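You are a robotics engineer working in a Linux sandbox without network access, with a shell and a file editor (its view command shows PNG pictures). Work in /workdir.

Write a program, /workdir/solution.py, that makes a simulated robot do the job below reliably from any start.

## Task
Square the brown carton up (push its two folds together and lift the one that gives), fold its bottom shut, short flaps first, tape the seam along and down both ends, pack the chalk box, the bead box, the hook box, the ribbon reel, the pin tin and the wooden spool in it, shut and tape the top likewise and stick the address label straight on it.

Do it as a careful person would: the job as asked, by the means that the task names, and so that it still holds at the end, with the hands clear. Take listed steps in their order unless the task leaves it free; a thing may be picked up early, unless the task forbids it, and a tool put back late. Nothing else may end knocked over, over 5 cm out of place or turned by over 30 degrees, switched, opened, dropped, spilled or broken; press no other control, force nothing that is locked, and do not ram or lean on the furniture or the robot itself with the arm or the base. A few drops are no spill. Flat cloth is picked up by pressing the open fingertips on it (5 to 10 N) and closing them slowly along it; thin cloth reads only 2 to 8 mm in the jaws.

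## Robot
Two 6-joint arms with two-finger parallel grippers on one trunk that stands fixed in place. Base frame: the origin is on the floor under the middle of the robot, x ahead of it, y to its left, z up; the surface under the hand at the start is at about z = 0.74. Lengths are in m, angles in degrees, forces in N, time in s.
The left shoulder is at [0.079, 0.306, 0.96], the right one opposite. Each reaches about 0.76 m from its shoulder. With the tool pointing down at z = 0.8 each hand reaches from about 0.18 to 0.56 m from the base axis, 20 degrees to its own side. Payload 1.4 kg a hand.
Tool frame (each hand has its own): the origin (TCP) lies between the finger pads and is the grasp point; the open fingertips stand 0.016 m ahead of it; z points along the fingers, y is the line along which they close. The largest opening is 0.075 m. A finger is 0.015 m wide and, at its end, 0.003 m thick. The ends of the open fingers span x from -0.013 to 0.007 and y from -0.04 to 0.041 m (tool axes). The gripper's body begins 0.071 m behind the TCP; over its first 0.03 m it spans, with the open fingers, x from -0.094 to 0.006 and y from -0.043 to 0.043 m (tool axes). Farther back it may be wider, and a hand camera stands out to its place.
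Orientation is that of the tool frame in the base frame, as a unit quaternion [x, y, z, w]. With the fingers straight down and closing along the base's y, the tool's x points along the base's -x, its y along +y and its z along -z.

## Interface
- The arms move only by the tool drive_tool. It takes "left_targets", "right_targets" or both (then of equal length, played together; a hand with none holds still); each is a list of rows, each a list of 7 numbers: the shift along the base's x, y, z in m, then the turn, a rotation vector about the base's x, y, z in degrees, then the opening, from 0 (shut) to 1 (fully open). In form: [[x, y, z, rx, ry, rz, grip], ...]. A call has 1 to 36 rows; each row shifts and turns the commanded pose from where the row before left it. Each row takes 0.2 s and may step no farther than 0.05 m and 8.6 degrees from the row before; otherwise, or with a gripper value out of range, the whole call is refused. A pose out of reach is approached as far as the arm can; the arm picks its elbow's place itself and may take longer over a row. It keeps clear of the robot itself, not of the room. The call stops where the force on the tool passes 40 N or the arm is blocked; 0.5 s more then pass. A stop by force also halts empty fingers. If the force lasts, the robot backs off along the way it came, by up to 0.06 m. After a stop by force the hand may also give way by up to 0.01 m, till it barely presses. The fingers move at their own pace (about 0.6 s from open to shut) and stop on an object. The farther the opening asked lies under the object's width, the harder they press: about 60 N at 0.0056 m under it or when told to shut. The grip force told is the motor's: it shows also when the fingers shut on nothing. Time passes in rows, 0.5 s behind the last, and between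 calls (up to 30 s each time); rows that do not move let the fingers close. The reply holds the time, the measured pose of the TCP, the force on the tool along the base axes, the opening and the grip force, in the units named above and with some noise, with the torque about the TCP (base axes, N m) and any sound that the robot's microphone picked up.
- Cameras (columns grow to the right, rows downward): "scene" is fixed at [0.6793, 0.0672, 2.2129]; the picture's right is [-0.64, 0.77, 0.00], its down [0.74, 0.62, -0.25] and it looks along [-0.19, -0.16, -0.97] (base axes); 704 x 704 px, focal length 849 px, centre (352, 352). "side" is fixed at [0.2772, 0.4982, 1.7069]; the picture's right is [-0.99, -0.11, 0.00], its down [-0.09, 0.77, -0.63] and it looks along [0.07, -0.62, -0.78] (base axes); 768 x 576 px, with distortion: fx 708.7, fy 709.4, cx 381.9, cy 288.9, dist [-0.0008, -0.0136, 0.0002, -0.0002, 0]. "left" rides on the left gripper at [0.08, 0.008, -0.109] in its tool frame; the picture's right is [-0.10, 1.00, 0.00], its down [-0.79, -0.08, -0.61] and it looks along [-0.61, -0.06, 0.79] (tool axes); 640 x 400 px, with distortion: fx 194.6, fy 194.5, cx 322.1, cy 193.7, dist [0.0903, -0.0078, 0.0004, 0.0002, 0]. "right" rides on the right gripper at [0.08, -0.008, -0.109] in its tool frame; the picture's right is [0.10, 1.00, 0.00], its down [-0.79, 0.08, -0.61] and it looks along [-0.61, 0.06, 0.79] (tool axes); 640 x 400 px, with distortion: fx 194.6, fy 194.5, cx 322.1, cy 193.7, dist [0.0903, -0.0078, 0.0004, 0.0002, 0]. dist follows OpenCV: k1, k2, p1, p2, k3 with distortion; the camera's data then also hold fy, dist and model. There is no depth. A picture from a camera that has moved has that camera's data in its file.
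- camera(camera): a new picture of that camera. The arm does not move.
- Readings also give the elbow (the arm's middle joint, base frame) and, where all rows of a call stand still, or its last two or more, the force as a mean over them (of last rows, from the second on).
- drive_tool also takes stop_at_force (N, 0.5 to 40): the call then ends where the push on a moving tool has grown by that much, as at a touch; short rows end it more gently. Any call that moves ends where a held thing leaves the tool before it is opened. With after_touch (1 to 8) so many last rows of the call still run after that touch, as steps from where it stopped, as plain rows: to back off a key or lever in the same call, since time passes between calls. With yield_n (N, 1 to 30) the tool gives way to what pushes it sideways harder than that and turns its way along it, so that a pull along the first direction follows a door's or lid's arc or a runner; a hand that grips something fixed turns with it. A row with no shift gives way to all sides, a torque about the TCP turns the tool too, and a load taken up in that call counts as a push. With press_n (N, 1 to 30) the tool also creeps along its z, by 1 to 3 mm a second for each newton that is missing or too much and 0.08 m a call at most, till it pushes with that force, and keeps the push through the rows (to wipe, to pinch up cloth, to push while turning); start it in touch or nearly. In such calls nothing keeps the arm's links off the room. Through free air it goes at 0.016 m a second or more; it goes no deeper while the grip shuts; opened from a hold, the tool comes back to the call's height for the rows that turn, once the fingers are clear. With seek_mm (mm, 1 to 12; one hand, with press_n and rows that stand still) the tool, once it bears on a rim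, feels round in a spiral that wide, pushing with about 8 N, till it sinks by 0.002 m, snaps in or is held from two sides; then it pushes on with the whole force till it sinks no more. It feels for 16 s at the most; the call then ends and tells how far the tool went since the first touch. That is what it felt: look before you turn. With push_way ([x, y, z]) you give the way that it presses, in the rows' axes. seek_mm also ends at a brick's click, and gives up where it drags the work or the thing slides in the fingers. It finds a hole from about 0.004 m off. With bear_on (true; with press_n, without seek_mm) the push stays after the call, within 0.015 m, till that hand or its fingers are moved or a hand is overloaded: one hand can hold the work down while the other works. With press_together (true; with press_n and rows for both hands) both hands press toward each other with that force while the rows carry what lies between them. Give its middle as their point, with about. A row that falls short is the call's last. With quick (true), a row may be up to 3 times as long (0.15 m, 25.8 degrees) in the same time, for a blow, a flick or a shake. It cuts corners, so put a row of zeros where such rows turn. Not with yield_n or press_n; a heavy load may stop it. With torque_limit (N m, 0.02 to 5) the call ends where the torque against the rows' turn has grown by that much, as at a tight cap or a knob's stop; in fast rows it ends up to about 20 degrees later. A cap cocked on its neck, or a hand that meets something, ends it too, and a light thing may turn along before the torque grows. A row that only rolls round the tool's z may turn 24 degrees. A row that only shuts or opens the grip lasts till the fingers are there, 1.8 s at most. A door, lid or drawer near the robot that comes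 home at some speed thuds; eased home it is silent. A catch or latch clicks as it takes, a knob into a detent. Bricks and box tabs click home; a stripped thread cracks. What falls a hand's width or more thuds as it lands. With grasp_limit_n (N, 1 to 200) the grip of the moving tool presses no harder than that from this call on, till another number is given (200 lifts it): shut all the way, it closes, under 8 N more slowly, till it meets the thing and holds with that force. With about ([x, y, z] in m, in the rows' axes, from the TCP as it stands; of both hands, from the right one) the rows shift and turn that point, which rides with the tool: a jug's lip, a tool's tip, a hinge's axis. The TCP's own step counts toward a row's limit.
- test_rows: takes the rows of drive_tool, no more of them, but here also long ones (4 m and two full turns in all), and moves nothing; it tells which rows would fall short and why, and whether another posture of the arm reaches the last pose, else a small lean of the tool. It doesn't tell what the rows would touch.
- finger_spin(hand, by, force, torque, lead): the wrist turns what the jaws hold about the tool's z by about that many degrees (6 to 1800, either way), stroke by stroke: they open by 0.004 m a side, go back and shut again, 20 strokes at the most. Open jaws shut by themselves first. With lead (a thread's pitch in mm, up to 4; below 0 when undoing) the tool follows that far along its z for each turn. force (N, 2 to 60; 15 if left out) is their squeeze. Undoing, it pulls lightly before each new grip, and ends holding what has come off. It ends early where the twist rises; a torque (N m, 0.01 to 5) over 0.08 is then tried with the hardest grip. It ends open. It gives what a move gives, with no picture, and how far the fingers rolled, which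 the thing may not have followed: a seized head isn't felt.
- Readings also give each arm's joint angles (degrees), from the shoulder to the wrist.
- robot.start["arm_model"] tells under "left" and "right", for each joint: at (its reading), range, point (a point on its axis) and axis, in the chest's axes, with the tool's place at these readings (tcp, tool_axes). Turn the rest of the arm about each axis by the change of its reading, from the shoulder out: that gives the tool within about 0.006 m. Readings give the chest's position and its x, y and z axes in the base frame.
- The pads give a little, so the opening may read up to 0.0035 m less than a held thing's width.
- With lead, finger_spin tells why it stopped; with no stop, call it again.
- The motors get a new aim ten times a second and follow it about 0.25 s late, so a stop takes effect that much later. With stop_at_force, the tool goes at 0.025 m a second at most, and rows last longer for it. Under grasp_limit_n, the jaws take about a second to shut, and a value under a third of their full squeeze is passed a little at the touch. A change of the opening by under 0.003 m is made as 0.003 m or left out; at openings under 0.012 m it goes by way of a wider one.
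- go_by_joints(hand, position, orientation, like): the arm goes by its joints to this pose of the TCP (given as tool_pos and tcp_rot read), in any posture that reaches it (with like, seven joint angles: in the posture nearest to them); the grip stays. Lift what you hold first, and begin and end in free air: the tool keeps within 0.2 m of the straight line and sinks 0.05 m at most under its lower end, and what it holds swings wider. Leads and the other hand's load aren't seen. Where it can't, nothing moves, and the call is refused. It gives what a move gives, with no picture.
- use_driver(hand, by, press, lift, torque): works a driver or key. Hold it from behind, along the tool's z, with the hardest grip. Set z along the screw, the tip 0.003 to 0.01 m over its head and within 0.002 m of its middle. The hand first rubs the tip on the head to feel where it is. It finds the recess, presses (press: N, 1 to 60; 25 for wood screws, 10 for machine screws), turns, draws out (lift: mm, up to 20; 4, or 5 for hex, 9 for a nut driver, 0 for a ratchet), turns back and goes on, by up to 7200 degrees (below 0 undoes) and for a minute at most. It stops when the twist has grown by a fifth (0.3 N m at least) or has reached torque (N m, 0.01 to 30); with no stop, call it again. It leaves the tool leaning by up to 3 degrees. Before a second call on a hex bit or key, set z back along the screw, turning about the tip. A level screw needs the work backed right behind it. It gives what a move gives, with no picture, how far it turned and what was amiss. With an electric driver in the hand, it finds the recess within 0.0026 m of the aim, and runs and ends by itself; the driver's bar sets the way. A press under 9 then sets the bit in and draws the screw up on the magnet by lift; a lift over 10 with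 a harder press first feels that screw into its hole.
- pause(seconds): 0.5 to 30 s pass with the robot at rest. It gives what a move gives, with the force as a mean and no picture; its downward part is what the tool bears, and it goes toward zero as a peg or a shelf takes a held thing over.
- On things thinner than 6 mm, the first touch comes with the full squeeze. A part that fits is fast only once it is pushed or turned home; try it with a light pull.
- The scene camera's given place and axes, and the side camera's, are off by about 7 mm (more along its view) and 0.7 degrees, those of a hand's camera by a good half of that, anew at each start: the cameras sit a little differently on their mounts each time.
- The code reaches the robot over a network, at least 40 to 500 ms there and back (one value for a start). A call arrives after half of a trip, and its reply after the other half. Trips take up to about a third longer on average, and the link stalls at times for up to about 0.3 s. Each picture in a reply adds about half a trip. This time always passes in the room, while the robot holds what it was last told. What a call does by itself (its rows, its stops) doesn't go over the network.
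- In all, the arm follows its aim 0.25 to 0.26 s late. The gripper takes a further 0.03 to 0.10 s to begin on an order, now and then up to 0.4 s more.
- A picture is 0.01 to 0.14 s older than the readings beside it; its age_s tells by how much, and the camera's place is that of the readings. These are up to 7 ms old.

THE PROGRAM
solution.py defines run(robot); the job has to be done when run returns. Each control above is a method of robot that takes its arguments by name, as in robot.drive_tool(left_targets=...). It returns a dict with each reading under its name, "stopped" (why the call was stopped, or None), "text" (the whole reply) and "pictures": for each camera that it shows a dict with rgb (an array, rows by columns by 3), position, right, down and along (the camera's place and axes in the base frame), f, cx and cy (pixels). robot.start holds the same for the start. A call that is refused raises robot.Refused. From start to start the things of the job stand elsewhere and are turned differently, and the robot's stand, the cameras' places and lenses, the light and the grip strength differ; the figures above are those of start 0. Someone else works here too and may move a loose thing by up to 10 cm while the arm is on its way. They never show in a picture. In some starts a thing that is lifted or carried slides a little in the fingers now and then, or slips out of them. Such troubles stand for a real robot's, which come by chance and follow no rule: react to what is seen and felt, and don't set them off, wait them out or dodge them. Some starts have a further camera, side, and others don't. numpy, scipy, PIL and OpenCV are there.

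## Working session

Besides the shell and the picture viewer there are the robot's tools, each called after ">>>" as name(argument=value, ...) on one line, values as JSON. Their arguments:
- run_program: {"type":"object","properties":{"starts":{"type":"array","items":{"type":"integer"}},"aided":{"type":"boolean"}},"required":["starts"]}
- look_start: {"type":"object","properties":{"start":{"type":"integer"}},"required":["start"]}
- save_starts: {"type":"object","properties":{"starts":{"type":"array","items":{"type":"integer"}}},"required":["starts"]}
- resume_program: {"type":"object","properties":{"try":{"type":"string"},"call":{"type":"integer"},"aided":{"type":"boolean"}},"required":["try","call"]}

Start 0 reads:
time_s: 0.0
left_tool_pos: [0.299, 0.3931, 0.9525]
left_tcp_rot: [-0.002, 1.0, 0.003, -0.004]
left_force: [1.1, 2.0, 0.6]
left_torque: [0.0, -0.03, -0.02]
left_grip_width: 0.0751
left_grasp_force: 0.1
left_joint angles: [-18.0, 6.2, 0.0, 104.4, 69.7, 90.4, -17.8]
left_elbow: [0.1059, 0.3151, 1.2221]
right_tool_pos: [0.3141, -0.2396, 0.9553]
right_tcp_rot: [-0.002, 1.0, 0.003, 0.002]
right_force: [0.7, 0.8, -0.8]
right_torque: [-0.01, -0.03, 0.02]
right_grip_width: 0.0751
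right_grasp_force: 0.1
right_joint angles: [11.4, 7.0, 0.0, 102.7, 70.1, 89.8, 11.2]
right_elbow: [0.1112, -0.29, 1.222]
chest position: [-0.0001, 0.0001, 0.9601]
chest axes: [[1.0, -0.0002, 0.0], [0.0002, 1.0, 0.0], [0.0, 0.0, 1.0]]
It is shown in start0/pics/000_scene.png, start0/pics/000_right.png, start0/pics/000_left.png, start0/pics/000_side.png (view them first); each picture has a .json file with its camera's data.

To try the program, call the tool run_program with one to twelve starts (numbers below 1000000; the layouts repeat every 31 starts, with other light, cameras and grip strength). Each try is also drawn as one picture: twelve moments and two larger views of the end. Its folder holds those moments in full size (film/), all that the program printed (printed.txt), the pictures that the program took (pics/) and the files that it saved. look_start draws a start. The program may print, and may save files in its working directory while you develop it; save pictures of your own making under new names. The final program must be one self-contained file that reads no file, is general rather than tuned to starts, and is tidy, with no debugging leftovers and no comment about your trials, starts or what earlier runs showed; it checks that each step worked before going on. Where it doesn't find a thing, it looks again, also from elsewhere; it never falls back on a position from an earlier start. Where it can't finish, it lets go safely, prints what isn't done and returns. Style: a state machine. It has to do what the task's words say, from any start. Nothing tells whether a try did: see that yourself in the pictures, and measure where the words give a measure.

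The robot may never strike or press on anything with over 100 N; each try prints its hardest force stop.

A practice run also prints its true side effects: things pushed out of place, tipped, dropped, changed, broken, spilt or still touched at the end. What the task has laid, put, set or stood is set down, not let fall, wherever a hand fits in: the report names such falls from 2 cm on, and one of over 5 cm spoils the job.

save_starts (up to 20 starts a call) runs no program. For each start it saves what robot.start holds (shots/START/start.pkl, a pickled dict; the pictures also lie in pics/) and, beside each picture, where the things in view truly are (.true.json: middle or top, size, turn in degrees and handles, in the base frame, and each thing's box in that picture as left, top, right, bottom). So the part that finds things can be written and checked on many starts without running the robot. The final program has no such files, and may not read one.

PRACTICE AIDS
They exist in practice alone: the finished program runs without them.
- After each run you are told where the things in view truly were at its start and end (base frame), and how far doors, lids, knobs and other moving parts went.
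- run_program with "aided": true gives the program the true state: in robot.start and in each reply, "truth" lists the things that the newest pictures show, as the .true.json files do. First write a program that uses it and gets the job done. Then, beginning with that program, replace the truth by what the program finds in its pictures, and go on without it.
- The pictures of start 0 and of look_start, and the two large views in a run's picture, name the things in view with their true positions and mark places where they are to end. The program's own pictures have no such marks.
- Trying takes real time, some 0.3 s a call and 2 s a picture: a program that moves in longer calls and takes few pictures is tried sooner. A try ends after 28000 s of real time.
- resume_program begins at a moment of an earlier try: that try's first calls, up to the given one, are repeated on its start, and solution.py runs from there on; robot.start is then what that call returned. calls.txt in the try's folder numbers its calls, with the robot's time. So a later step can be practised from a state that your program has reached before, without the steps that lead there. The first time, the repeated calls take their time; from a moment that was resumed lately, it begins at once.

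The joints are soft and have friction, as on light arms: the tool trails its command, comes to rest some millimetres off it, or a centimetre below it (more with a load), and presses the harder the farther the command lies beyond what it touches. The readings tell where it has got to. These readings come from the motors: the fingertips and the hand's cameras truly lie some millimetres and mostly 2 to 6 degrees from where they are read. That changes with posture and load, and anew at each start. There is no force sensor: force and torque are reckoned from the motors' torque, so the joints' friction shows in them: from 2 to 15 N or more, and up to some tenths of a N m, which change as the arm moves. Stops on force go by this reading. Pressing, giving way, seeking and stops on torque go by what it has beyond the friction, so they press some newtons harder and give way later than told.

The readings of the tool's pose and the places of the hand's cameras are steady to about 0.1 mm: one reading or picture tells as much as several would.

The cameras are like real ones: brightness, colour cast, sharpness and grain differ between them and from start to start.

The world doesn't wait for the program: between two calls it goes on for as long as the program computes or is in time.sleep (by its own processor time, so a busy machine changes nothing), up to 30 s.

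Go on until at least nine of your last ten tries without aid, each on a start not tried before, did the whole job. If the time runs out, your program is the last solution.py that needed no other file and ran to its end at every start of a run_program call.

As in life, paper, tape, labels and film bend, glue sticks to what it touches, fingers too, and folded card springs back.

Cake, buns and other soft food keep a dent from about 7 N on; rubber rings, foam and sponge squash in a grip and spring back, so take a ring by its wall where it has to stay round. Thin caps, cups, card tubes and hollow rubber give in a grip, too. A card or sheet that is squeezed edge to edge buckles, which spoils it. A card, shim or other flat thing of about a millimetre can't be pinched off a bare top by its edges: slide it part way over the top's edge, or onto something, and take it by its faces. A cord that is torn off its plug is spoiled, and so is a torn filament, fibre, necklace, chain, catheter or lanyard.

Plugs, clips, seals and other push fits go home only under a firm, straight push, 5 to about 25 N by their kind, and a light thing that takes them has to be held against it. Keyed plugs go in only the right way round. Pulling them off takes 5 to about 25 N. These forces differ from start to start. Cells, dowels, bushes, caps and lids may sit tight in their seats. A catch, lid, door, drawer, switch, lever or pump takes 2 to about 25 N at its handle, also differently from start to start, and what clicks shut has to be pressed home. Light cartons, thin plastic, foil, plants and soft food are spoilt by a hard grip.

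```bash
cd /workdir; ls -la . start0 start0/pics; cat start0/pics/*.json; nproc; free -g; python3 -c "import sys, numpy, scipy, cv2; print(sys.version, numpy.__version__, scipy.__version__, cv2.__version__)"
```

```text
.:
total 16
drwxr-xr-x  4 agent agent 4096 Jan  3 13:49 .
drwxr-xr-x 22 root  root  4096 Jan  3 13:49 ..
drwxr-xr-x  2 agent agent 4096 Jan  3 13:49 pics
drwxr-xr-x  3 agent agent 4096 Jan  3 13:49 start0

start0:
total 12
drwxr-xr-x 3 agent agent 4096 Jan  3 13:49 .
drwxr-xr-x 4 agent agent 4096 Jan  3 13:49 ..
drwxr-xr-x 2 agent agent 4096 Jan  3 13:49 pics

start0/pics:
total 2212
drwxr-xr-x 2 agent agent   4096 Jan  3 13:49 .
drwxr-xr-x 3 agent agent   4096 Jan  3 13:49 ..
-rw-r--r-- 1 agent agent    275 Jan  1  1970 000_left.json
-rw-r--r-- 1 agent agent 383638 Jan  1  1970 000_left.png
-rw-r--r-- 1 agent agent    277 Jan  1  1970 000_right.json
-rw-r--r-- 1 agent agent 396801 Jan  1  1970 000_right.png
-rw-r--r-- 1 agent agent    196 Jan  1  1970 000_scene.json
-rw-r--r-- 1 agent agent 760572 Jan  1  1970 000_scene.png
-rw-r--r-- 1 agent agent    279 Jan  1  1970 000_side.json
-rw-r--r-- 1 agent agent 695449 Jan  1  1970 000_side.png
{"position": [0.2184, 0.402, 1.0622], "right": [0.0925, 0.9957, 0.0039], "down": [0.7918, -0.076, 0.6061], "along": [0.6037, -0.0529, -0.7954], "f": 194.6, "cx": 322.1, "cy": 193.7, "fy": 194.5, "dist": [0.0903, -0.0078, 0.0004, 0.0002, 0], "model": "radial", "age_s": 0.097}{"position": [0.2346, -0.2484, 1.0648], "right": [-0.1022, 0.9947, 0.0045], "down": [0.7851, 0.0779, 0.6145], "along": [0.6109, 0.0663, -0.7889], "f": 194.6, "cx": 322.1, "cy": 193.7, "fy": 194.5, "dist": [0.0903, -0.0078, 0.0004, 0.0002, 0], "model": "radial", "age_s": 0.087}{"position": [0.6793, 0.0672, 2.2129], "right": [-0.6417, 0.7669, 0.0], "down":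 [0.7426, 0.6213, -0.25], "along": [-0.1917, -0.1604, -0.9682], "f": 849.3, "cx": 352.0, "cy": 352.0, "age_s": 0.065}{"position": [0.2772, 0.4982, 1.7069], "right": [-0.9936, -0.1127, 0.0], "down": [-0.0878, 0.7742, -0.6268], "along": [0.0706, -0.6228, -0.7792], "f": 708.7, "cx": 381.9, "cy": 288.9, "fy": 709.4, "dist": [-0.0008, -0.0136, 0.0002, -0.0002, 0], "model": "radial", "age_s": 0.074}2
               total        used        free      shared  buff/cache   available
Mem:               3           0           3           0           0           3
Swap:              0           0           0
3.13.15 (main, Aug  5 2026, 12:25:43) [GCC 15.3.0] 2.3.5 1.16.1 4.12.0
```

View /workdir/start0/pics/000_scene.png

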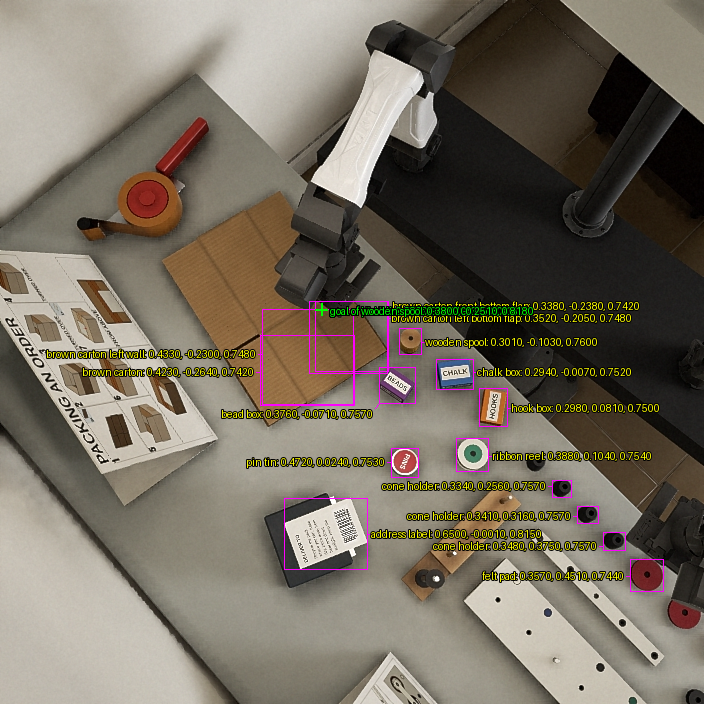

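View /workdir/start0/pics/000_side.png

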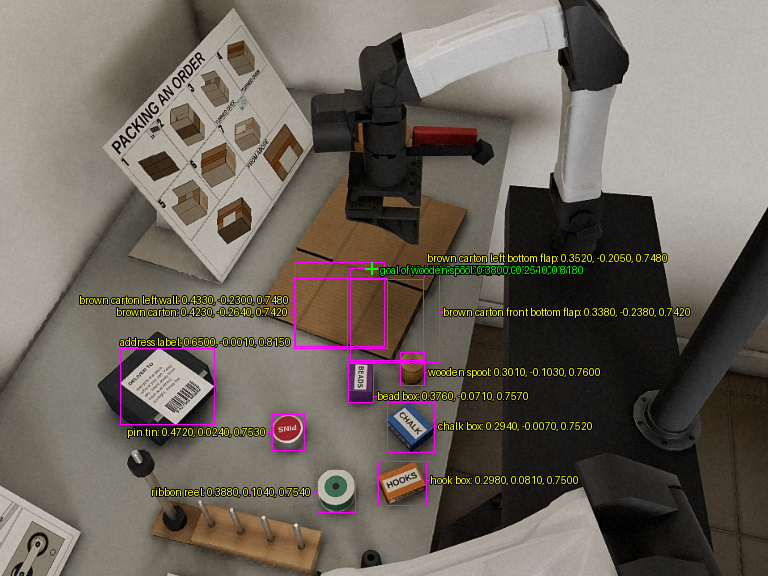

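View /workdir/start0/pics/000_left.png

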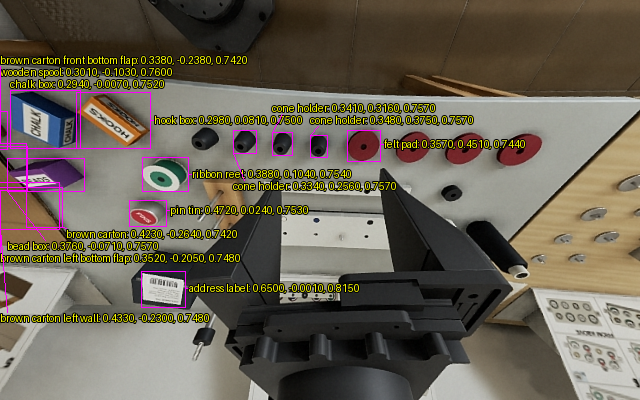

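View /workdir/start0/pics/000_right.png

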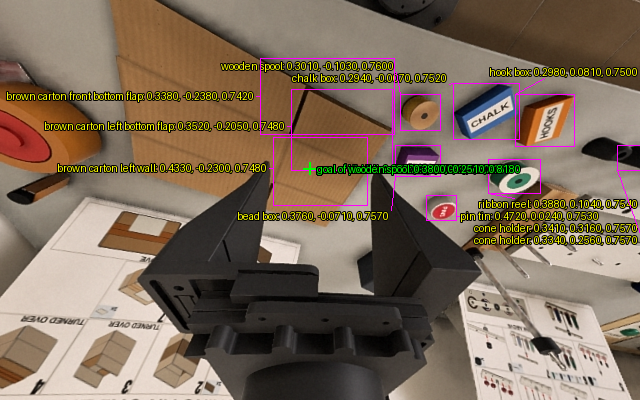

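>>> save_starts(starts=[0,1,2,3,4,5,6,7,8,9,10,11,12,13,14,15])

```text
shots/0: start.pkl, pics/000_scene.true.json, pics/000_right.true.json, pics/000_left.true.json, pics/000_side.true.json
shots/1: start.pkl, pics/000_scene.true.json, pics/000_right.true.json, pics/000_left.true.json, pics/000_side.true.json
shots/2: start.pkl, pics/000_scene.true.json, pics/000_right.true.json, pics/000_left.true.json, pics/000_side.true.json
shots/3: start.pkl, pics/000_scene.true.json, pics/000_right.true.json, pics/000_left.true.json, pics/000_side.true.json
shots/4: start.pkl, pics/000_scene.true.json, pics/000_right.true.json, pics/000_left.true.json, pics/000_side.true.json
shots/5: start.pkl, pics/000_scene.true.json, pics/000_right.true.json, pics/000_left.true.json, pics/000_side.true.json
shots/6: start.pkl, pics/000_scene.true.json, pics/000_right.true.json, pics/000_left.true.json, pics/000_side.true.json
shots/7: start.pkl, pics/000_scene.true.json, pics/000_right.true.json, pics/000_left.true.json, pics/000_side.true.json
shots/8: start.pkl, pics/000_scene.true.json, pics/000_right.true.json, pics/000_left.true.json, pics/000_side.true.json
shots/9: start.pkl, pics/000_scene.true.json, pics/000_right.true.json, pics/000_left.true.json, pics/000_side.true.json
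shots/10: start.pkl, pics/000_scene.true.json, pics/000_right.true.json, pics/000_left.true.json, pics/000_side.true.json
shots/11: start.pkl, pics/000_scene.true.json, pics/000_right.true.json, pics/000_left.true.json, pics/000_side.true.json
shots/12: start.pkl, pics/000_scene.true.json, pics/000_right.true.json, pics/000_left.true.json, pics/000_side.true.json
shots/13: start.pkl, pics/000_scene.true.json, pics/000_right.true.json, pics/000_left.true.json, pics/000_side.true.json
shots/14: start.pkl, pics/000_scene.true.json, pics/000_right.true.json, pics/000_left.true.json, pics/000_side.true.json
shots/15: start.pkl, pics/000_scene.true.json, pics/000_right.true.json, pics/000_left.true.json, pics/000_side.true.json
```

>>> save_starts(starts=[16,17,18,19,20,21,22,23,24,25,26,27,28,29,30])

```text
shots/16: start.pkl, pics/000_scene.true.json, pics/000_right.true.json, pics/000_left.true.json, pics/000_side.true.json
shots/17: start.pkl, pics/000_scene.true.json, pics/000_right.true.json, pics/000_left.true.json, pics/000_side.true.json
shots/18: start.pkl, pics/000_scene.true.json, pics/000_right.true.json, pics/000_left.true.json, pics/000_side.true.json
shots/19: start.pkl, pics/000_scene.true.json, pics/000_right.true.json, pics/000_left.true.json, pics/000_side.true.json
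shots/20: start.pkl, pics/000_scene.true.json, pics/000_right.true.json, pics/000_left.true.json, pics/000_side.true.json
shots/21: start.pkl, pics/000_scene.true.json, pics/000_right.true.json, pics/000_left.true.json, pics/000_side.true.json
shots/22: start.pkl, pics/000_scene.true.json, pics/000_right.true.json, pics/000_left.true.json, pics/000_side.true.json
shots/23: start.pkl, pics/000_scene.true.json, pics/000_right.true.json, pics/000_left.true.json, pics/000_side.true.json
shots/24: start.pkl, pics/000_scene.true.json, pics/000_right.true.json, pics/000_left.true.json, pics/000_side.true.json
shots/25: start.pkl, pics/000_scene.true.json, pics/000_right.true.json, pics/000_left.true.json, pics/000_side.true.json
shots/26: start.pkl, pics/000_scene.true.json, pics/000_right.true.json, pics/000_left.true.json, pics/000_side.true.json
shots/27: start.pkl, pics/000_scene.true.json, pics/000_right.true.json, pics/000_left.true.json, pics/000_side.true.json
shots/28: start.pkl, pics/000_scene.true.json, pics/000_right.true.json, pics/000_left.true.json, pics/000_side.true.json
shots/29: start.pkl, pics/000_scene.true.json, pics/000_right.true.json, pics/000_left.true.json, pics/000_side.true.json
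shots/30: start.pkl, pics/000_scene.true.json, pics/000_right.true.json, pics/000_left.true.json, pics/000_side.true.json
```

```bash
cd /workdir; ls shots/0 shots/0/pics; for c in scene right side left; do echo == $c; cat shots/0/pics/000_$c.true.json; echo; done; python3 -c "
import pickle
s=pickle.load(open('shots/0/start.pkl','rb'))
for k,v in s.items():
    if k=='pictures':
        for c,p in v.items(): print(c,{a:(b if a!='rgb' else b.shape) for a,b in p.items()})
    else: print(k,':',v)
"
```

```text
shots/0:
pics
start.pkl

shots/0/pics:
000_left.json
000_left.png
000_left.true.json
000_right.json
000_right.png
000_right.true.json
000_scene.json
000_scene.png
000_scene.true.json
000_side.json
000_side.png
000_side.true.json
== scene
{"time_s": 0.0, "things": [{"name": "brown carton", "centre": [0.423, -0.264, 0.742], "size": [0.22, 0.101, 0.004], "yaw": -107.0, "tilt": 0, "foot_top_z": [0.74, 0.743], "box": [260, 335, 354, 405]}, {"name": "chalk box", "centre": [0.294, -0.007, 0.752], "size": [0.056, 0.044, 0.024], "yaw": 137.0, "tilt": 0, "foot_top_z": [0.74, 0.764], "box": [436, 359, 473, 389]}, {"name": "brown carton inside", "top": [0.38, -0.251, 0.818], "size": [0.208, 0.138], "yaw": -107.0}, {"name": "bead box", "centre": [0.376, -0.071, 0.757], "size": [0.05, 0.036, 0.034], "yaw": 95.0, "tilt": 0, "foot_top_z": [0.74, 0.774], "box": [379, 367, 415, 403]}, {"name": "hook box", "centre": [0.298, 0.081, 0.75], "size": [0.058, 0.038, 0.02], "yaw": -151.0, "tilt": 0, "foot_top_z": [0.74, 0.76], "box": [479, 388, 507, 426]}, {"name": "ribbon reel", "centre": [0.388, 0.104, 0.754], "size": [0.052, 0.052, 0.028], "yaw": 149.0, "tilt": 0, "foot_top_z": [0.74, 0.768], "box": [456, 438, 488, 471]}, {"name": "pin tin", "centre": [0.472, 0.024, 0.753], "size": [0.046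, 0.046, 0.026], "yaw": 16.0, "tilt": 0, "foot_top_z": [0.74, 0.766], "box": [391, 448, 418, 477]}, {"name": "wooden spool", "centre": [0.301, -0.103, 0.76], "size": [0.036, 0.036, 0.041], "yaw": 169.0, "tilt": 0, "foot_top_z": [0.74, 0.781], "box": [399, 328, 421, 354]}, {"name": "address label", "centre": [0.65, -0.001, 0.815], "size": [0.076, 0.114, 0.0], "yaw": -119.0, "tilt": 0, "foot_top_z": [0.814, 0.816], "box": [284, 498, 367, 569]}, {"name": "cone holder", "centre": [0.348, 0.375, 0.757], "size": [0.029, 0.027, 0.034], "yaw": -97.0, "tilt": 0, "foot_top_z": [0.74, 0.774], "box": [603, 532, 625, 550]}, {"name": "brown carton left bottom flap", "centre": [0.352, -0.205, 0.748], "handles": [[0.316, -0.22, 0.749]], "moves": "turns", "axis": [-0.29, -0.96, 0.03], "pivot": [0.388, -0.217, 0.748], "now": 0.0, "shut_open": [90.0, 0.0], "box": [309, 301, 387, 373]}, {"name": "brown carton front bottom flap", "centre": [0.338, -0.238, 0.742], "handles": [[0.32, -0.195, 0.742]], "moves": "turns", "axis": [0.29, 0.96, 0.0], "pivot": [0.375, -0.249, 0.742], "now": 0.0, "shut_open": [90.0, 0.0], "box": [315, 301, 388, 371]}, {"name": "cone holder", "centre": [0.341, 0.316, 0.757], "size": [0.029, 0.027, 0.034], "yaw": -97.0, "tilt": 0, "foot_top_z": [0.74, 0.774], "box": [577, 506, 598, 523]}, {"name": "felt pad", "centre": [0.357, 0.451, 0.744], "size": [0.052, 0.049, 0.008], "yaw": -97.0, "tilt": 0, "foot_top_z": [0.74, 0.748], "box": [630, 559, 663, 591]}, {"name": "brown carton left wall", "centre": [0.433, -0.23, 0.748], "moves": "turns", "axis": [-0.96, 0.29, 0.0], "pivot": [0.411, -0.302, 0.749], "now": 2.0, "shut_open": [90.0, 0.0], "box": [262, 309, 353, 404]}, {"name": "cone holder", "centre": [0.334, 0.256, 0.757], "size": [0.029, 0.027, 0.034], "yaw": -97.0, "tilt":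 0, "foot_top_z": [0.74, 0.774], "box": [552, 480, 571, 497]}]}
== right
{"time_s": 0.0, "things": [{"name": "brown carton", "centre": [0.423, -0.264, 0.742], "size": [0.22, 0.101, 0.004], "yaw": -107.0, "tilt": 0, "foot_top_z": [0.74, 0.743]}, {"name": "chalk box", "centre": [0.294, -0.007, 0.752], "size": [0.056, 0.044, 0.024], "yaw": 137.0, "tilt": 0, "foot_top_z": [0.74, 0.764], "box": [453, 83, 519, 139]}, {"name": "brown carton inside", "top": [0.38, -0.251, 0.818], "size": [0.208, 0.138], "yaw": -107.0}, {"name": "bead box", "centre": [0.376, -0.071, 0.757], "size": [0.05, 0.036, 0.034], "yaw": 95.0, "tilt": 0, "foot_top_z": [0.74, 0.774], "box": [395, 145, 440, 176]}, {"name": "hook box", "centre": [0.298, 0.081, 0.75], "size": [0.058, 0.038, 0.02], "yaw": -151.0, "tilt": 0, "foot_top_z": [0.74, 0.76], "box": [515, 94, 574, 146]}, {"name": "ribbon reel", "centre": [0.388, 0.104, 0.754], "size": [0.052, 0.052, 0.028], "yaw": 149.0, "tilt": 0, "foot_top_z": [0.74, 0.768], "box": [488, 159, 540, 193]}, {"name": "pin tin", "centre": [0.472, 0.024, 0.753], "size": [0.046, 0.046, 0.026], "yaw": 16.0, "tilt": 0, "foot_top_z": [0.74, 0.766], "box": [426, 195, 456, 220]}, {"name": "wooden spool", "centre": [0.301, -0.103, 0.76], "size": [0.036, 0.036, 0.041], "yaw": 169.0, "tilt": 0, "foot_top_z": [0.74, 0.781], "box": [400, 94, 440, 130]}, {"name": "address label", "centre": [0.65, -0.001, 0.815], "size": [0.076, 0.114, 0.0], "yaw": -119.0, "tilt": 0, "foot_top_z": [0.814, 0.816]}, {"name": "cone holder", "centre": [0.348, 0.375, 0.757], "size": [0.029, 0.027, 0.034], "yaw": -97.0, "tilt": 0, "foot_top_z": [0.74, 0.774]}, {"name": "brown carton left bottom flap", "centre": [0.352, -0.205, 0.748], "handles": [[0.316, -0.22, 0.749]], "moves": "turns", "axis": [-0.29, -0.96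, 0.03], "pivot": [0.388, -0.217, 0.748], "now": 0.0, "shut_open": [90.0, 0.0], "box": [291, 89, 392, 170]}, {"name": "brown carton front bottom flap", "centre": [0.338, -0.238, 0.742], "handles": [[0.32, -0.195, 0.742]], "moves": "turns", "axis": [0.29, 0.96, 0.0], "pivot": [0.375, -0.249, 0.742], "now": 0.0, "shut_open": [90.0, 0.0], "box": [260, 58, 394, 134]}, {"name": "cone holder", "centre": [0.341, 0.316, 0.757], "size": [0.029, 0.027, 0.034], "yaw": -97.0, "tilt": 0, "foot_top_z": [0.74, 0.774], "box": [652, 153, 690, 179]}, {"name": "felt pad", "centre": [0.357, 0.451, 0.744], "size": [0.052, 0.049, 0.008], "yaw": -97.0, "tilt": 0, "foot_top_z": [0.74, 0.748]}, {"name": "brown carton left wall", "centre": [0.433, -0.23, 0.748], "moves": "turns", "axis": [-0.96, 0.29, 0.0], "pivot": [0.411, -0.302, 0.749], "now": 2.0, "shut_open": [90.0, 0.0], "box": [273, 137, 367, 205]}, {"name": "cone holder", "centre": [0.334, 0.256, 0.757], "size": [0.029, 0.027, 0.034], "yaw": -97.0, "tilt": 0, "foot_top_z": [0.74, 0.774], "box": [617, 145, 670, 170]}]}
== side
{"time_s": 0.0, "things": [{"name": "brown carton", "centre": [0.423, -0.264, 0.742], "size": [0.22, 0.101, 0.004], "yaw": -107.0, "tilt": 0, "foot_top_z": [0.74, 0.743], "box": [294, 278, 387, 348]}, {"name": "chalk box", "centre": [0.294, -0.007, 0.752], "size": [0.056, 0.044, 0.024], "yaw": 137.0, "tilt": 0, "foot_top_z": [0.74, 0.764], "box": [387, 402, 434, 452]}, {"name": "brown carton inside", "top": [0.38, -0.251, 0.818], "size": [0.208, 0.138], "yaw": -107.0}, {"name": "bead box", "centre": [0.376, -0.071, 0.757], "size": [0.05, 0.036, 0.034], "yaw": 95.0, "tilt": 0, "foot_top_z": [0.74, 0.774], "box": [348, 363, 373, 402]}, {"name": "hook box", "centre": [0.298, 0.081, 0.75], "size": [0.058, 0.038, 0.02], "yaw":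 -151.0, "tilt": 0, "foot_top_z": [0.74, 0.76], "box": [378, 461, 426, 505]}, {"name": "ribbon reel", "centre": [0.388, 0.104, 0.754], "size": [0.052, 0.052, 0.028], "yaw": 149.0, "tilt": 0, "foot_top_z": [0.74, 0.768], "box": [317, 469, 355, 512]}, {"name": "pin tin", "centre": [0.472, 0.024, 0.753], "size": [0.046, 0.046, 0.026], "yaw": 16.0, "tilt": 0, "foot_top_z": [0.74, 0.766], "box": [272, 414, 304, 450]}, {"name": "wooden spool", "centre": [0.301, -0.103, 0.76], "size": [0.036, 0.036, 0.041], "yaw": 169.0, "tilt": 0, "foot_top_z": [0.74, 0.781], "box": [400, 352, 424, 385]}, {"name": "address label", "centre": [0.65, -0.001, 0.815], "size": [0.076, 0.114, 0.0], "yaw": -119.0, "tilt": 0, "foot_top_z": [0.814, 0.816], "box": [120, 348, 214, 424]}, {"name": "cone holder", "centre": [0.348, 0.375, 0.757], "size": [0.029, 0.027, 0.034], "yaw": -97.0, "tilt": 0, "foot_top_z": [0.74, 0.774]}, {"name": "brown carton left bottom flap", "centre": [0.352, -0.205, 0.748], "handles": [[0.316, -0.22, 0.749]], "moves": "turns", "axis": [-0.29, -0.96, 0.03], "pivot": [0.388, -0.217, 0.748], "now": 0.0, "shut_open": [90.0, 0.0], "box": [347, 279, 423, 360]}, {"name": "brown carton front bottom flap", "centre": [0.338, -0.238, 0.742], "handles": [[0.32, -0.195, 0.742]], "moves": "turns", "axis": [0.29, 0.96, 0.0], "pivot": [0.375, -0.249, 0.742], "now": 0.0, "shut_open": [90.0, 0.0], "box": [350, 268, 439, 362]}, {"name": "cone holder", "centre": [0.341, 0.316, 0.757], "size": [0.029, 0.027, 0.034], "yaw": -97.0, "tilt": 0, "foot_top_z": [0.74, 0.774]}, {"name": "felt pad", "centre": [0.357, 0.451, 0.744], "size": [0.052, 0.049, 0.008], "yaw": -97.0, "tilt": 0, "foot_top_z": [0.74, 0.748]}, {"name": "brown carton left wall", "centre": [0.433, -0.23, 0.748], "moves": "turns", "axis":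 [-0.96, 0.29, 0.0], "pivot": [0.411, -0.302, 0.749], "now": 2.0, "shut_open": [90.0, 0.0], "box": [295, 262, 384, 346]}, {"name": "cone holder", "centre": [0.334, 0.256, 0.757], "size": [0.029, 0.027, 0.034], "yaw": -97.0, "tilt": 0, "foot_top_z": [0.74, 0.774]}]}
== left
{"time_s": 0.0, "things": [{"name": "brown carton", "centre": [0.423, -0.264, 0.742], "size": [0.22, 0.101, 0.004], "yaw": -107.0, "tilt": 0, "foot_top_z": [0.74, 0.743], "box": [26, 187, 62, 227]}, {"name": "chalk box", "centre": [0.294, -0.007, 0.752], "size": [0.056, 0.044, 0.024], "yaw": 137.0, "tilt": 0, "foot_top_z": [0.74, 0.764], "box": [10, 90, 80, 148]}, {"name": "brown carton inside", "top": [0.38, -0.251, 0.818], "size": [0.208, 0.138], "yaw": -107.0}, {"name": "bead box", "centre": [0.376, -0.071, 0.757], "size": [0.05, 0.036, 0.034], "yaw": 95.0, "tilt": 0, "foot_top_z": [0.74, 0.774], "box": [7, 158, 84, 191]}, {"name": "hook box", "centre": [0.298, 0.081, 0.75], "size": [0.058, 0.038, 0.02], "yaw": -151.0, "tilt": 0, "foot_top_z": [0.74, 0.76], "box": [76, 92, 150, 148]}, {"name": "ribbon reel", "centre": [0.388, 0.104, 0.754], "size": [0.052, 0.052, 0.028], "yaw": 149.0, "tilt": 0, "foot_top_z": [0.74, 0.768], "box": [142, 157, 188, 191]}, {"name": "pin tin", "centre": [0.472, 0.024, 0.753], "size": [0.046, 0.046, 0.026], "yaw": 16.0, "tilt": 0, "foot_top_z": [0.74, 0.766], "box": [129, 200, 166, 226]}, {"name": "wooden spool", "centre": [0.301, -0.103, 0.76], "size": [0.036, 0.036, 0.041], "yaw": 169.0, "tilt": 0, "foot_top_z": [0.74, 0.781], "box": [-47, 111, 7, 149]}, {"name": "address label", "centre": [0.65, -0.001, 0.815], "size": [0.076, 0.114, 0.0], "yaw": -119.0, "tilt": 0, "foot_top_z": [0.814, 0.816], "box": [141, 271, 185, 307]}, {"name": "cone holder", "centre": [0.348, 0.375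, 0.757], "size": [0.029, 0.027, 0.034], "yaw": -97.0, "tilt": 0, "foot_top_z": [0.74, 0.774], "box": [310, 135, 327, 157]}, {"name": "brown carton left bottom flap", "centre": [0.352, -0.205, 0.748], "handles": [[0.316, -0.22, 0.749]], "moves": "turns", "axis": [-0.29, -0.96, 0.03], "pivot": [0.388, -0.217, 0.748], "now": 0.0, "shut_open": [90.0, 0.0], "box": [-45, 146, 27, 190]}, {"name": "brown carton front bottom flap", "centre": [0.338, -0.238, 0.742], "handles": [[0.32, -0.195, 0.742]], "moves": "turns", "axis": [0.29, 0.96, 0.0], "pivot": [0.375, -0.249, 0.742], "now": 0.0, "shut_open": [90.0, 0.0], "box": [-32, 143, 26, 187]}, {"name": "cone holder", "centre": [0.341, 0.316, 0.757], "size": [0.029, 0.027, 0.034], "yaw": -97.0, "tilt": 0, "foot_top_z": [0.74, 0.774], "box": [272, 132, 292, 155]}, {"name": "felt pad", "centre": [0.357, 0.451, 0.744], "size": [0.052, 0.049, 0.008], "yaw": -97.0, "tilt": 0, "foot_top_z": [0.74, 0.748], "box": [347, 130, 380, 161]}, {"name": "brown carton left wall", "centre": [0.433, -0.23, 0.748], "moves": "turns", "axis": [-0.96, 0.29, 0.0], "pivot": [0.411, -0.302, 0.749], "now": 2.0, "shut_open": [90.0, 0.0], "box": [-45, 182, 59, 229]}, {"name": "cone holder", "centre": [0.334, 0.256, 0.757], "size": [0.029, 0.027, 0.034], "yaw": -97.0, "tilt": 0, "foot_top_z": [0.74, 0.774], "box": [233, 130, 256, 153]}]}
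stopped : None
text : time_s: 0.0
left_tool_pos: [0.299, 0.3931, 0.9525]
left_tcp_rot: [-0.002, 1.0, 0.003, -0.004]
left_force: [1.1, 2.0, 0.6]
left_torque: [0.0, -0.03, -0.02]
left_grip_width: 0.0751
left_grasp_force: 0.1
left_joint angles: [-18.0, 6.2, 0.0, 104.4, 69.7, 90.4, -17.8]
left_elbow: [0.1059, 0.3151, 1.2221]
right_tool_pos: [0.3141, -0.2396, 0.9553]
right_tcp_rot: [-0.002, 1.0, 0.003, 0.002]
right_force: [0.7, 0.8, -0.8]
right_torque: [-0.01, -0.03, 0.02]
right_grip_width: 0.0751
right_grasp_force: 0.1
right_joint angles: [11.4, 7.0, 0.0, 102.7, 70.1, 89.8, 11.2]
right_elbow: [0.1112, -0.29, 1.222]
chest position: [-0.0001, 0.0001, 0.9601]
chest axes: [[1.0, -0.0002, 0.0], [0.0002, 1.0, 0.0], [0.0, 0.0, 1.0]]
time_s : 0.0
left_tool_pos : [0.299, 0.3931, 0.9525]
left_tcp_rot : [-0.002, 1.0, 0.003, -0.004]
left_force : [1.1, 2.0, 0.6]
left_torque : [0.0, -0.03, -0.02]
left_grip_width : 0.0751
left_grasp_force : 0.1
left_joint angles : [-18.0, 6.2, 0.0, 104.4, 69.7, 90.4, -17.8]
left_elbow : [0.1059, 0.3151, 1.2221]
right_tool_pos : [0.3141, -0.2396, 0.9553]
right_tcp_rot : [-0.002, 1.0, 0.003, 0.002]
right_force : [0.7, 0.8, -0.8]
right_torque : [-0.01, -0.03, 0.02]
right_grip_width : 0.0751
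right_grasp_force : 0.1
right_joint angles : [11.4, 7.0, 0.0, 102.7, 70.1, 89.8, 11.2]
right_elbow : [0.1112, -0.29, 1.222]
chest position : [-0.0001, 0.0001, 0.9601]
chest axes : [[1.0, -0.0002, 0.0], [0.0002, 1.0, 0.0], [0.0, 0.0, 1.0]]
scene {'position': array([0.6793, 0.0672, 2.2129]), 'right': array([-0.6417,  0.7669,  0.    ]), 'down': array([ 0.7426,  0.6213, -0.25  ]), 'along': array([-0.1917, -0.1604, -0.9682]), 'f': 849.3, 'cx': 352.0, 'cy': 352.0, 'age_s': 0.065, 'rgb': (704, 704, 3)}
right {'position': array([ 0.2346, -0.2484,  1.0648]), 'right': array([-0.1022,  0.9947,  0.0045]), 'down': array([0.7851, 0.0779, 0.6145]), 'along': array([ 0.6109,  0.0663, -0.7889]), 'f': 194.6, 'cx': 322.1, 'cy': 193.7, 'fy': 194.5, 'dist': array([ 0.0903, -0.0078,  0.0004,  0.0002,  0.    ]), 'model': 'radial', 'age_s': 0.087, 'rgb': (400, 640, 3)}
left {'position': array([0.2184, 0.402 , 1.0622]), 'right': array([0.0925, 0.9957, 0.0039]), 'down': array([ 0.7918, -0.076 ,  0.6061]), 'along': array([ 0.6037, -0.0529, -0.7954]), 'f': 194.6, 'cx': 322.1, 'cy': 193.7, 'fy': 194.5, 'dist': array([ 0.0903, -0.0078,  0.0004,  0.0002,  0.    ]), 'model': 'radial', 'age_s': 0.097, 'rgb': (400, 640, 3)}
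side {'position': array([0.2772, 0.4982, 1.7069]), 'right': array([-0.9936, -0.1127,  0.    ]), 'down': array([-0.0878,  0.7742, -0.6268]), 'along': array([ 0.0706, -0.6228, -0.7792]), 'f': 708.7, 'cx': 381.9, 'cy': 288.9, 'fy': 709.4, 'dist': array([-0.0008, -0.0136,  0.0002, -0.0002,  0.    ]), 'model': 'radial', 'age_s': 0.074, 'rgb': (576, 768, 3)}
arm_model : {'left': {'at': [-18.04, 6.23, 0.0, 104.35, 69.7, 90.4, -17.83], 'range': [[-148.0, 173.0], [-88.0, 118.0], [0.0, 0.0], [2.0, 175.0], [-88.0, 88.0], [2.0, 178.0], [-118.0, 118.0]], 'point': [[0.06, 0.3, -0.0409], [0.079, 0.3062, 0.0], [0.079, 0.3062, 0.0], [0.1063, 0.315, 0.2624], [0.3444, 0.3926, 0.2325], [0.3816, 0.4048, 0.1583], [0.3438, 0.3927, 0.1232]], 'axis': [[0.0, 0.0, -1.0], [-0.3097, 0.9508, 0.0], [0.0, 0.0, 0.0], [-0.3097, 0.9508, 0.0], [-0.3097, 0.9508, 0.0], [0.9508, 0.3097, -0.005], [0.0069, -0.005, 1.0]], 'slides': [False, False, False, False, False, False, False], 'tcp': [0.2989, 0.3932, -0.0075], 'tool_axes': [[-1.0, -0.0037, 0.0069], [-0.0037, 1.0, 0.0051], [-0.0069, 0.005, -1.0]]}, 'right': {'at': [11.35, 7.01, 0.0, 102.7, 70.06, 89.76, 11.16], 'range': [[-148.0, 173.0], [-88.0, 118.0], [0.0, 0.0], [2.0, 175.0], [-88.0, 88.0], [2.0, 178.0], [-118.0, 118.0]], 'point': [[0.06, -0.3, -0.0409], [0.0796, -0.296, 0.0], [0.0796, -0.296, 0.0], [0.1112, -0.2897, 0.262], [0.3572, -0.2403, 0.2359], [0.3962, -0.2325, 0.162], [0.3576, -0.2401, 0.1266]], 'axis': [[0.0, 0.0, 1.0], [-0.1968, 0.9804, 0.0], [0.0, 0.0, 0.0], [-0.1968, 0.9804, 0.0], [-0.1968, 0.9804, 0.0], [-0.9804, -0.1968, -0.004], [0.0031, 0.0049, -1.0]], 'slides': [False, False, False, False, False, False, False], 'tcp': [0.314, -0.2396, -0.0046], 'tool_axes': [[-1.0, -0.0033, -0.0031], [-0.0034, 1.0, 0.0049], [0.0031, 0.0049, -1.0]]}}
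```

```bash
cd /workdir; mkdir -p v tools; cat > tools/mont.py <<'E'
import sys, cv2, numpy as np
def mont(imgs, cols, scale=1.0, labels=None):
    ims=[cv2.resize(i,None,fx=scale,fy=scale,interpolation=cv2.INTER_AREA if scale<1 else cv2.INTER_CUBIC) for i in imgs]
    h=max(i.shape[0] for i in ims); w=max(i.shape[1] for i in ims)
    rows=(len(ims)+cols-1)//cols
    out=np.zeros((rows*h,cols*w,3),np.uint8)
    for k,i in enumerate(ims):
        r,c=divmod(k,cols); out[r*h:r*h+i.shape[0],c*w:c*w+i.shape[1]]=i
        if labels: cv2.putText(out,str(labels[k]),(c*w+4,r*h+16),0,0.5,(0,255,255),1)
    return out
if __name__=='__main__':
    out=sys.argv[1]; cols=int(sys.argv[2]); sc=float(sys.argv[3]); fs=sys.argv[4:]
    cv2.imwrite(out,mont([cv2.imread(f) for f in fs],cols,sc,[f[-28:] for f in fs]))
E
python3 tools/mont.py v/a.png 4 0.6 $(for i in 1 2 3 4 5 6 7 8 9 10 11 12; do echo shots/$i/pics/000_scene.png; done)
python3 -c "
import cv2
a=cv2.imread('shots/0/pics/000_side.png')[0:300,90:330]
cv2.imwrite('v/b.png',cv2.resize(a,None,fx=4,fy=4,interpolation=cv2.INTER_CUBIC))
"
```

```text
(no output)
```

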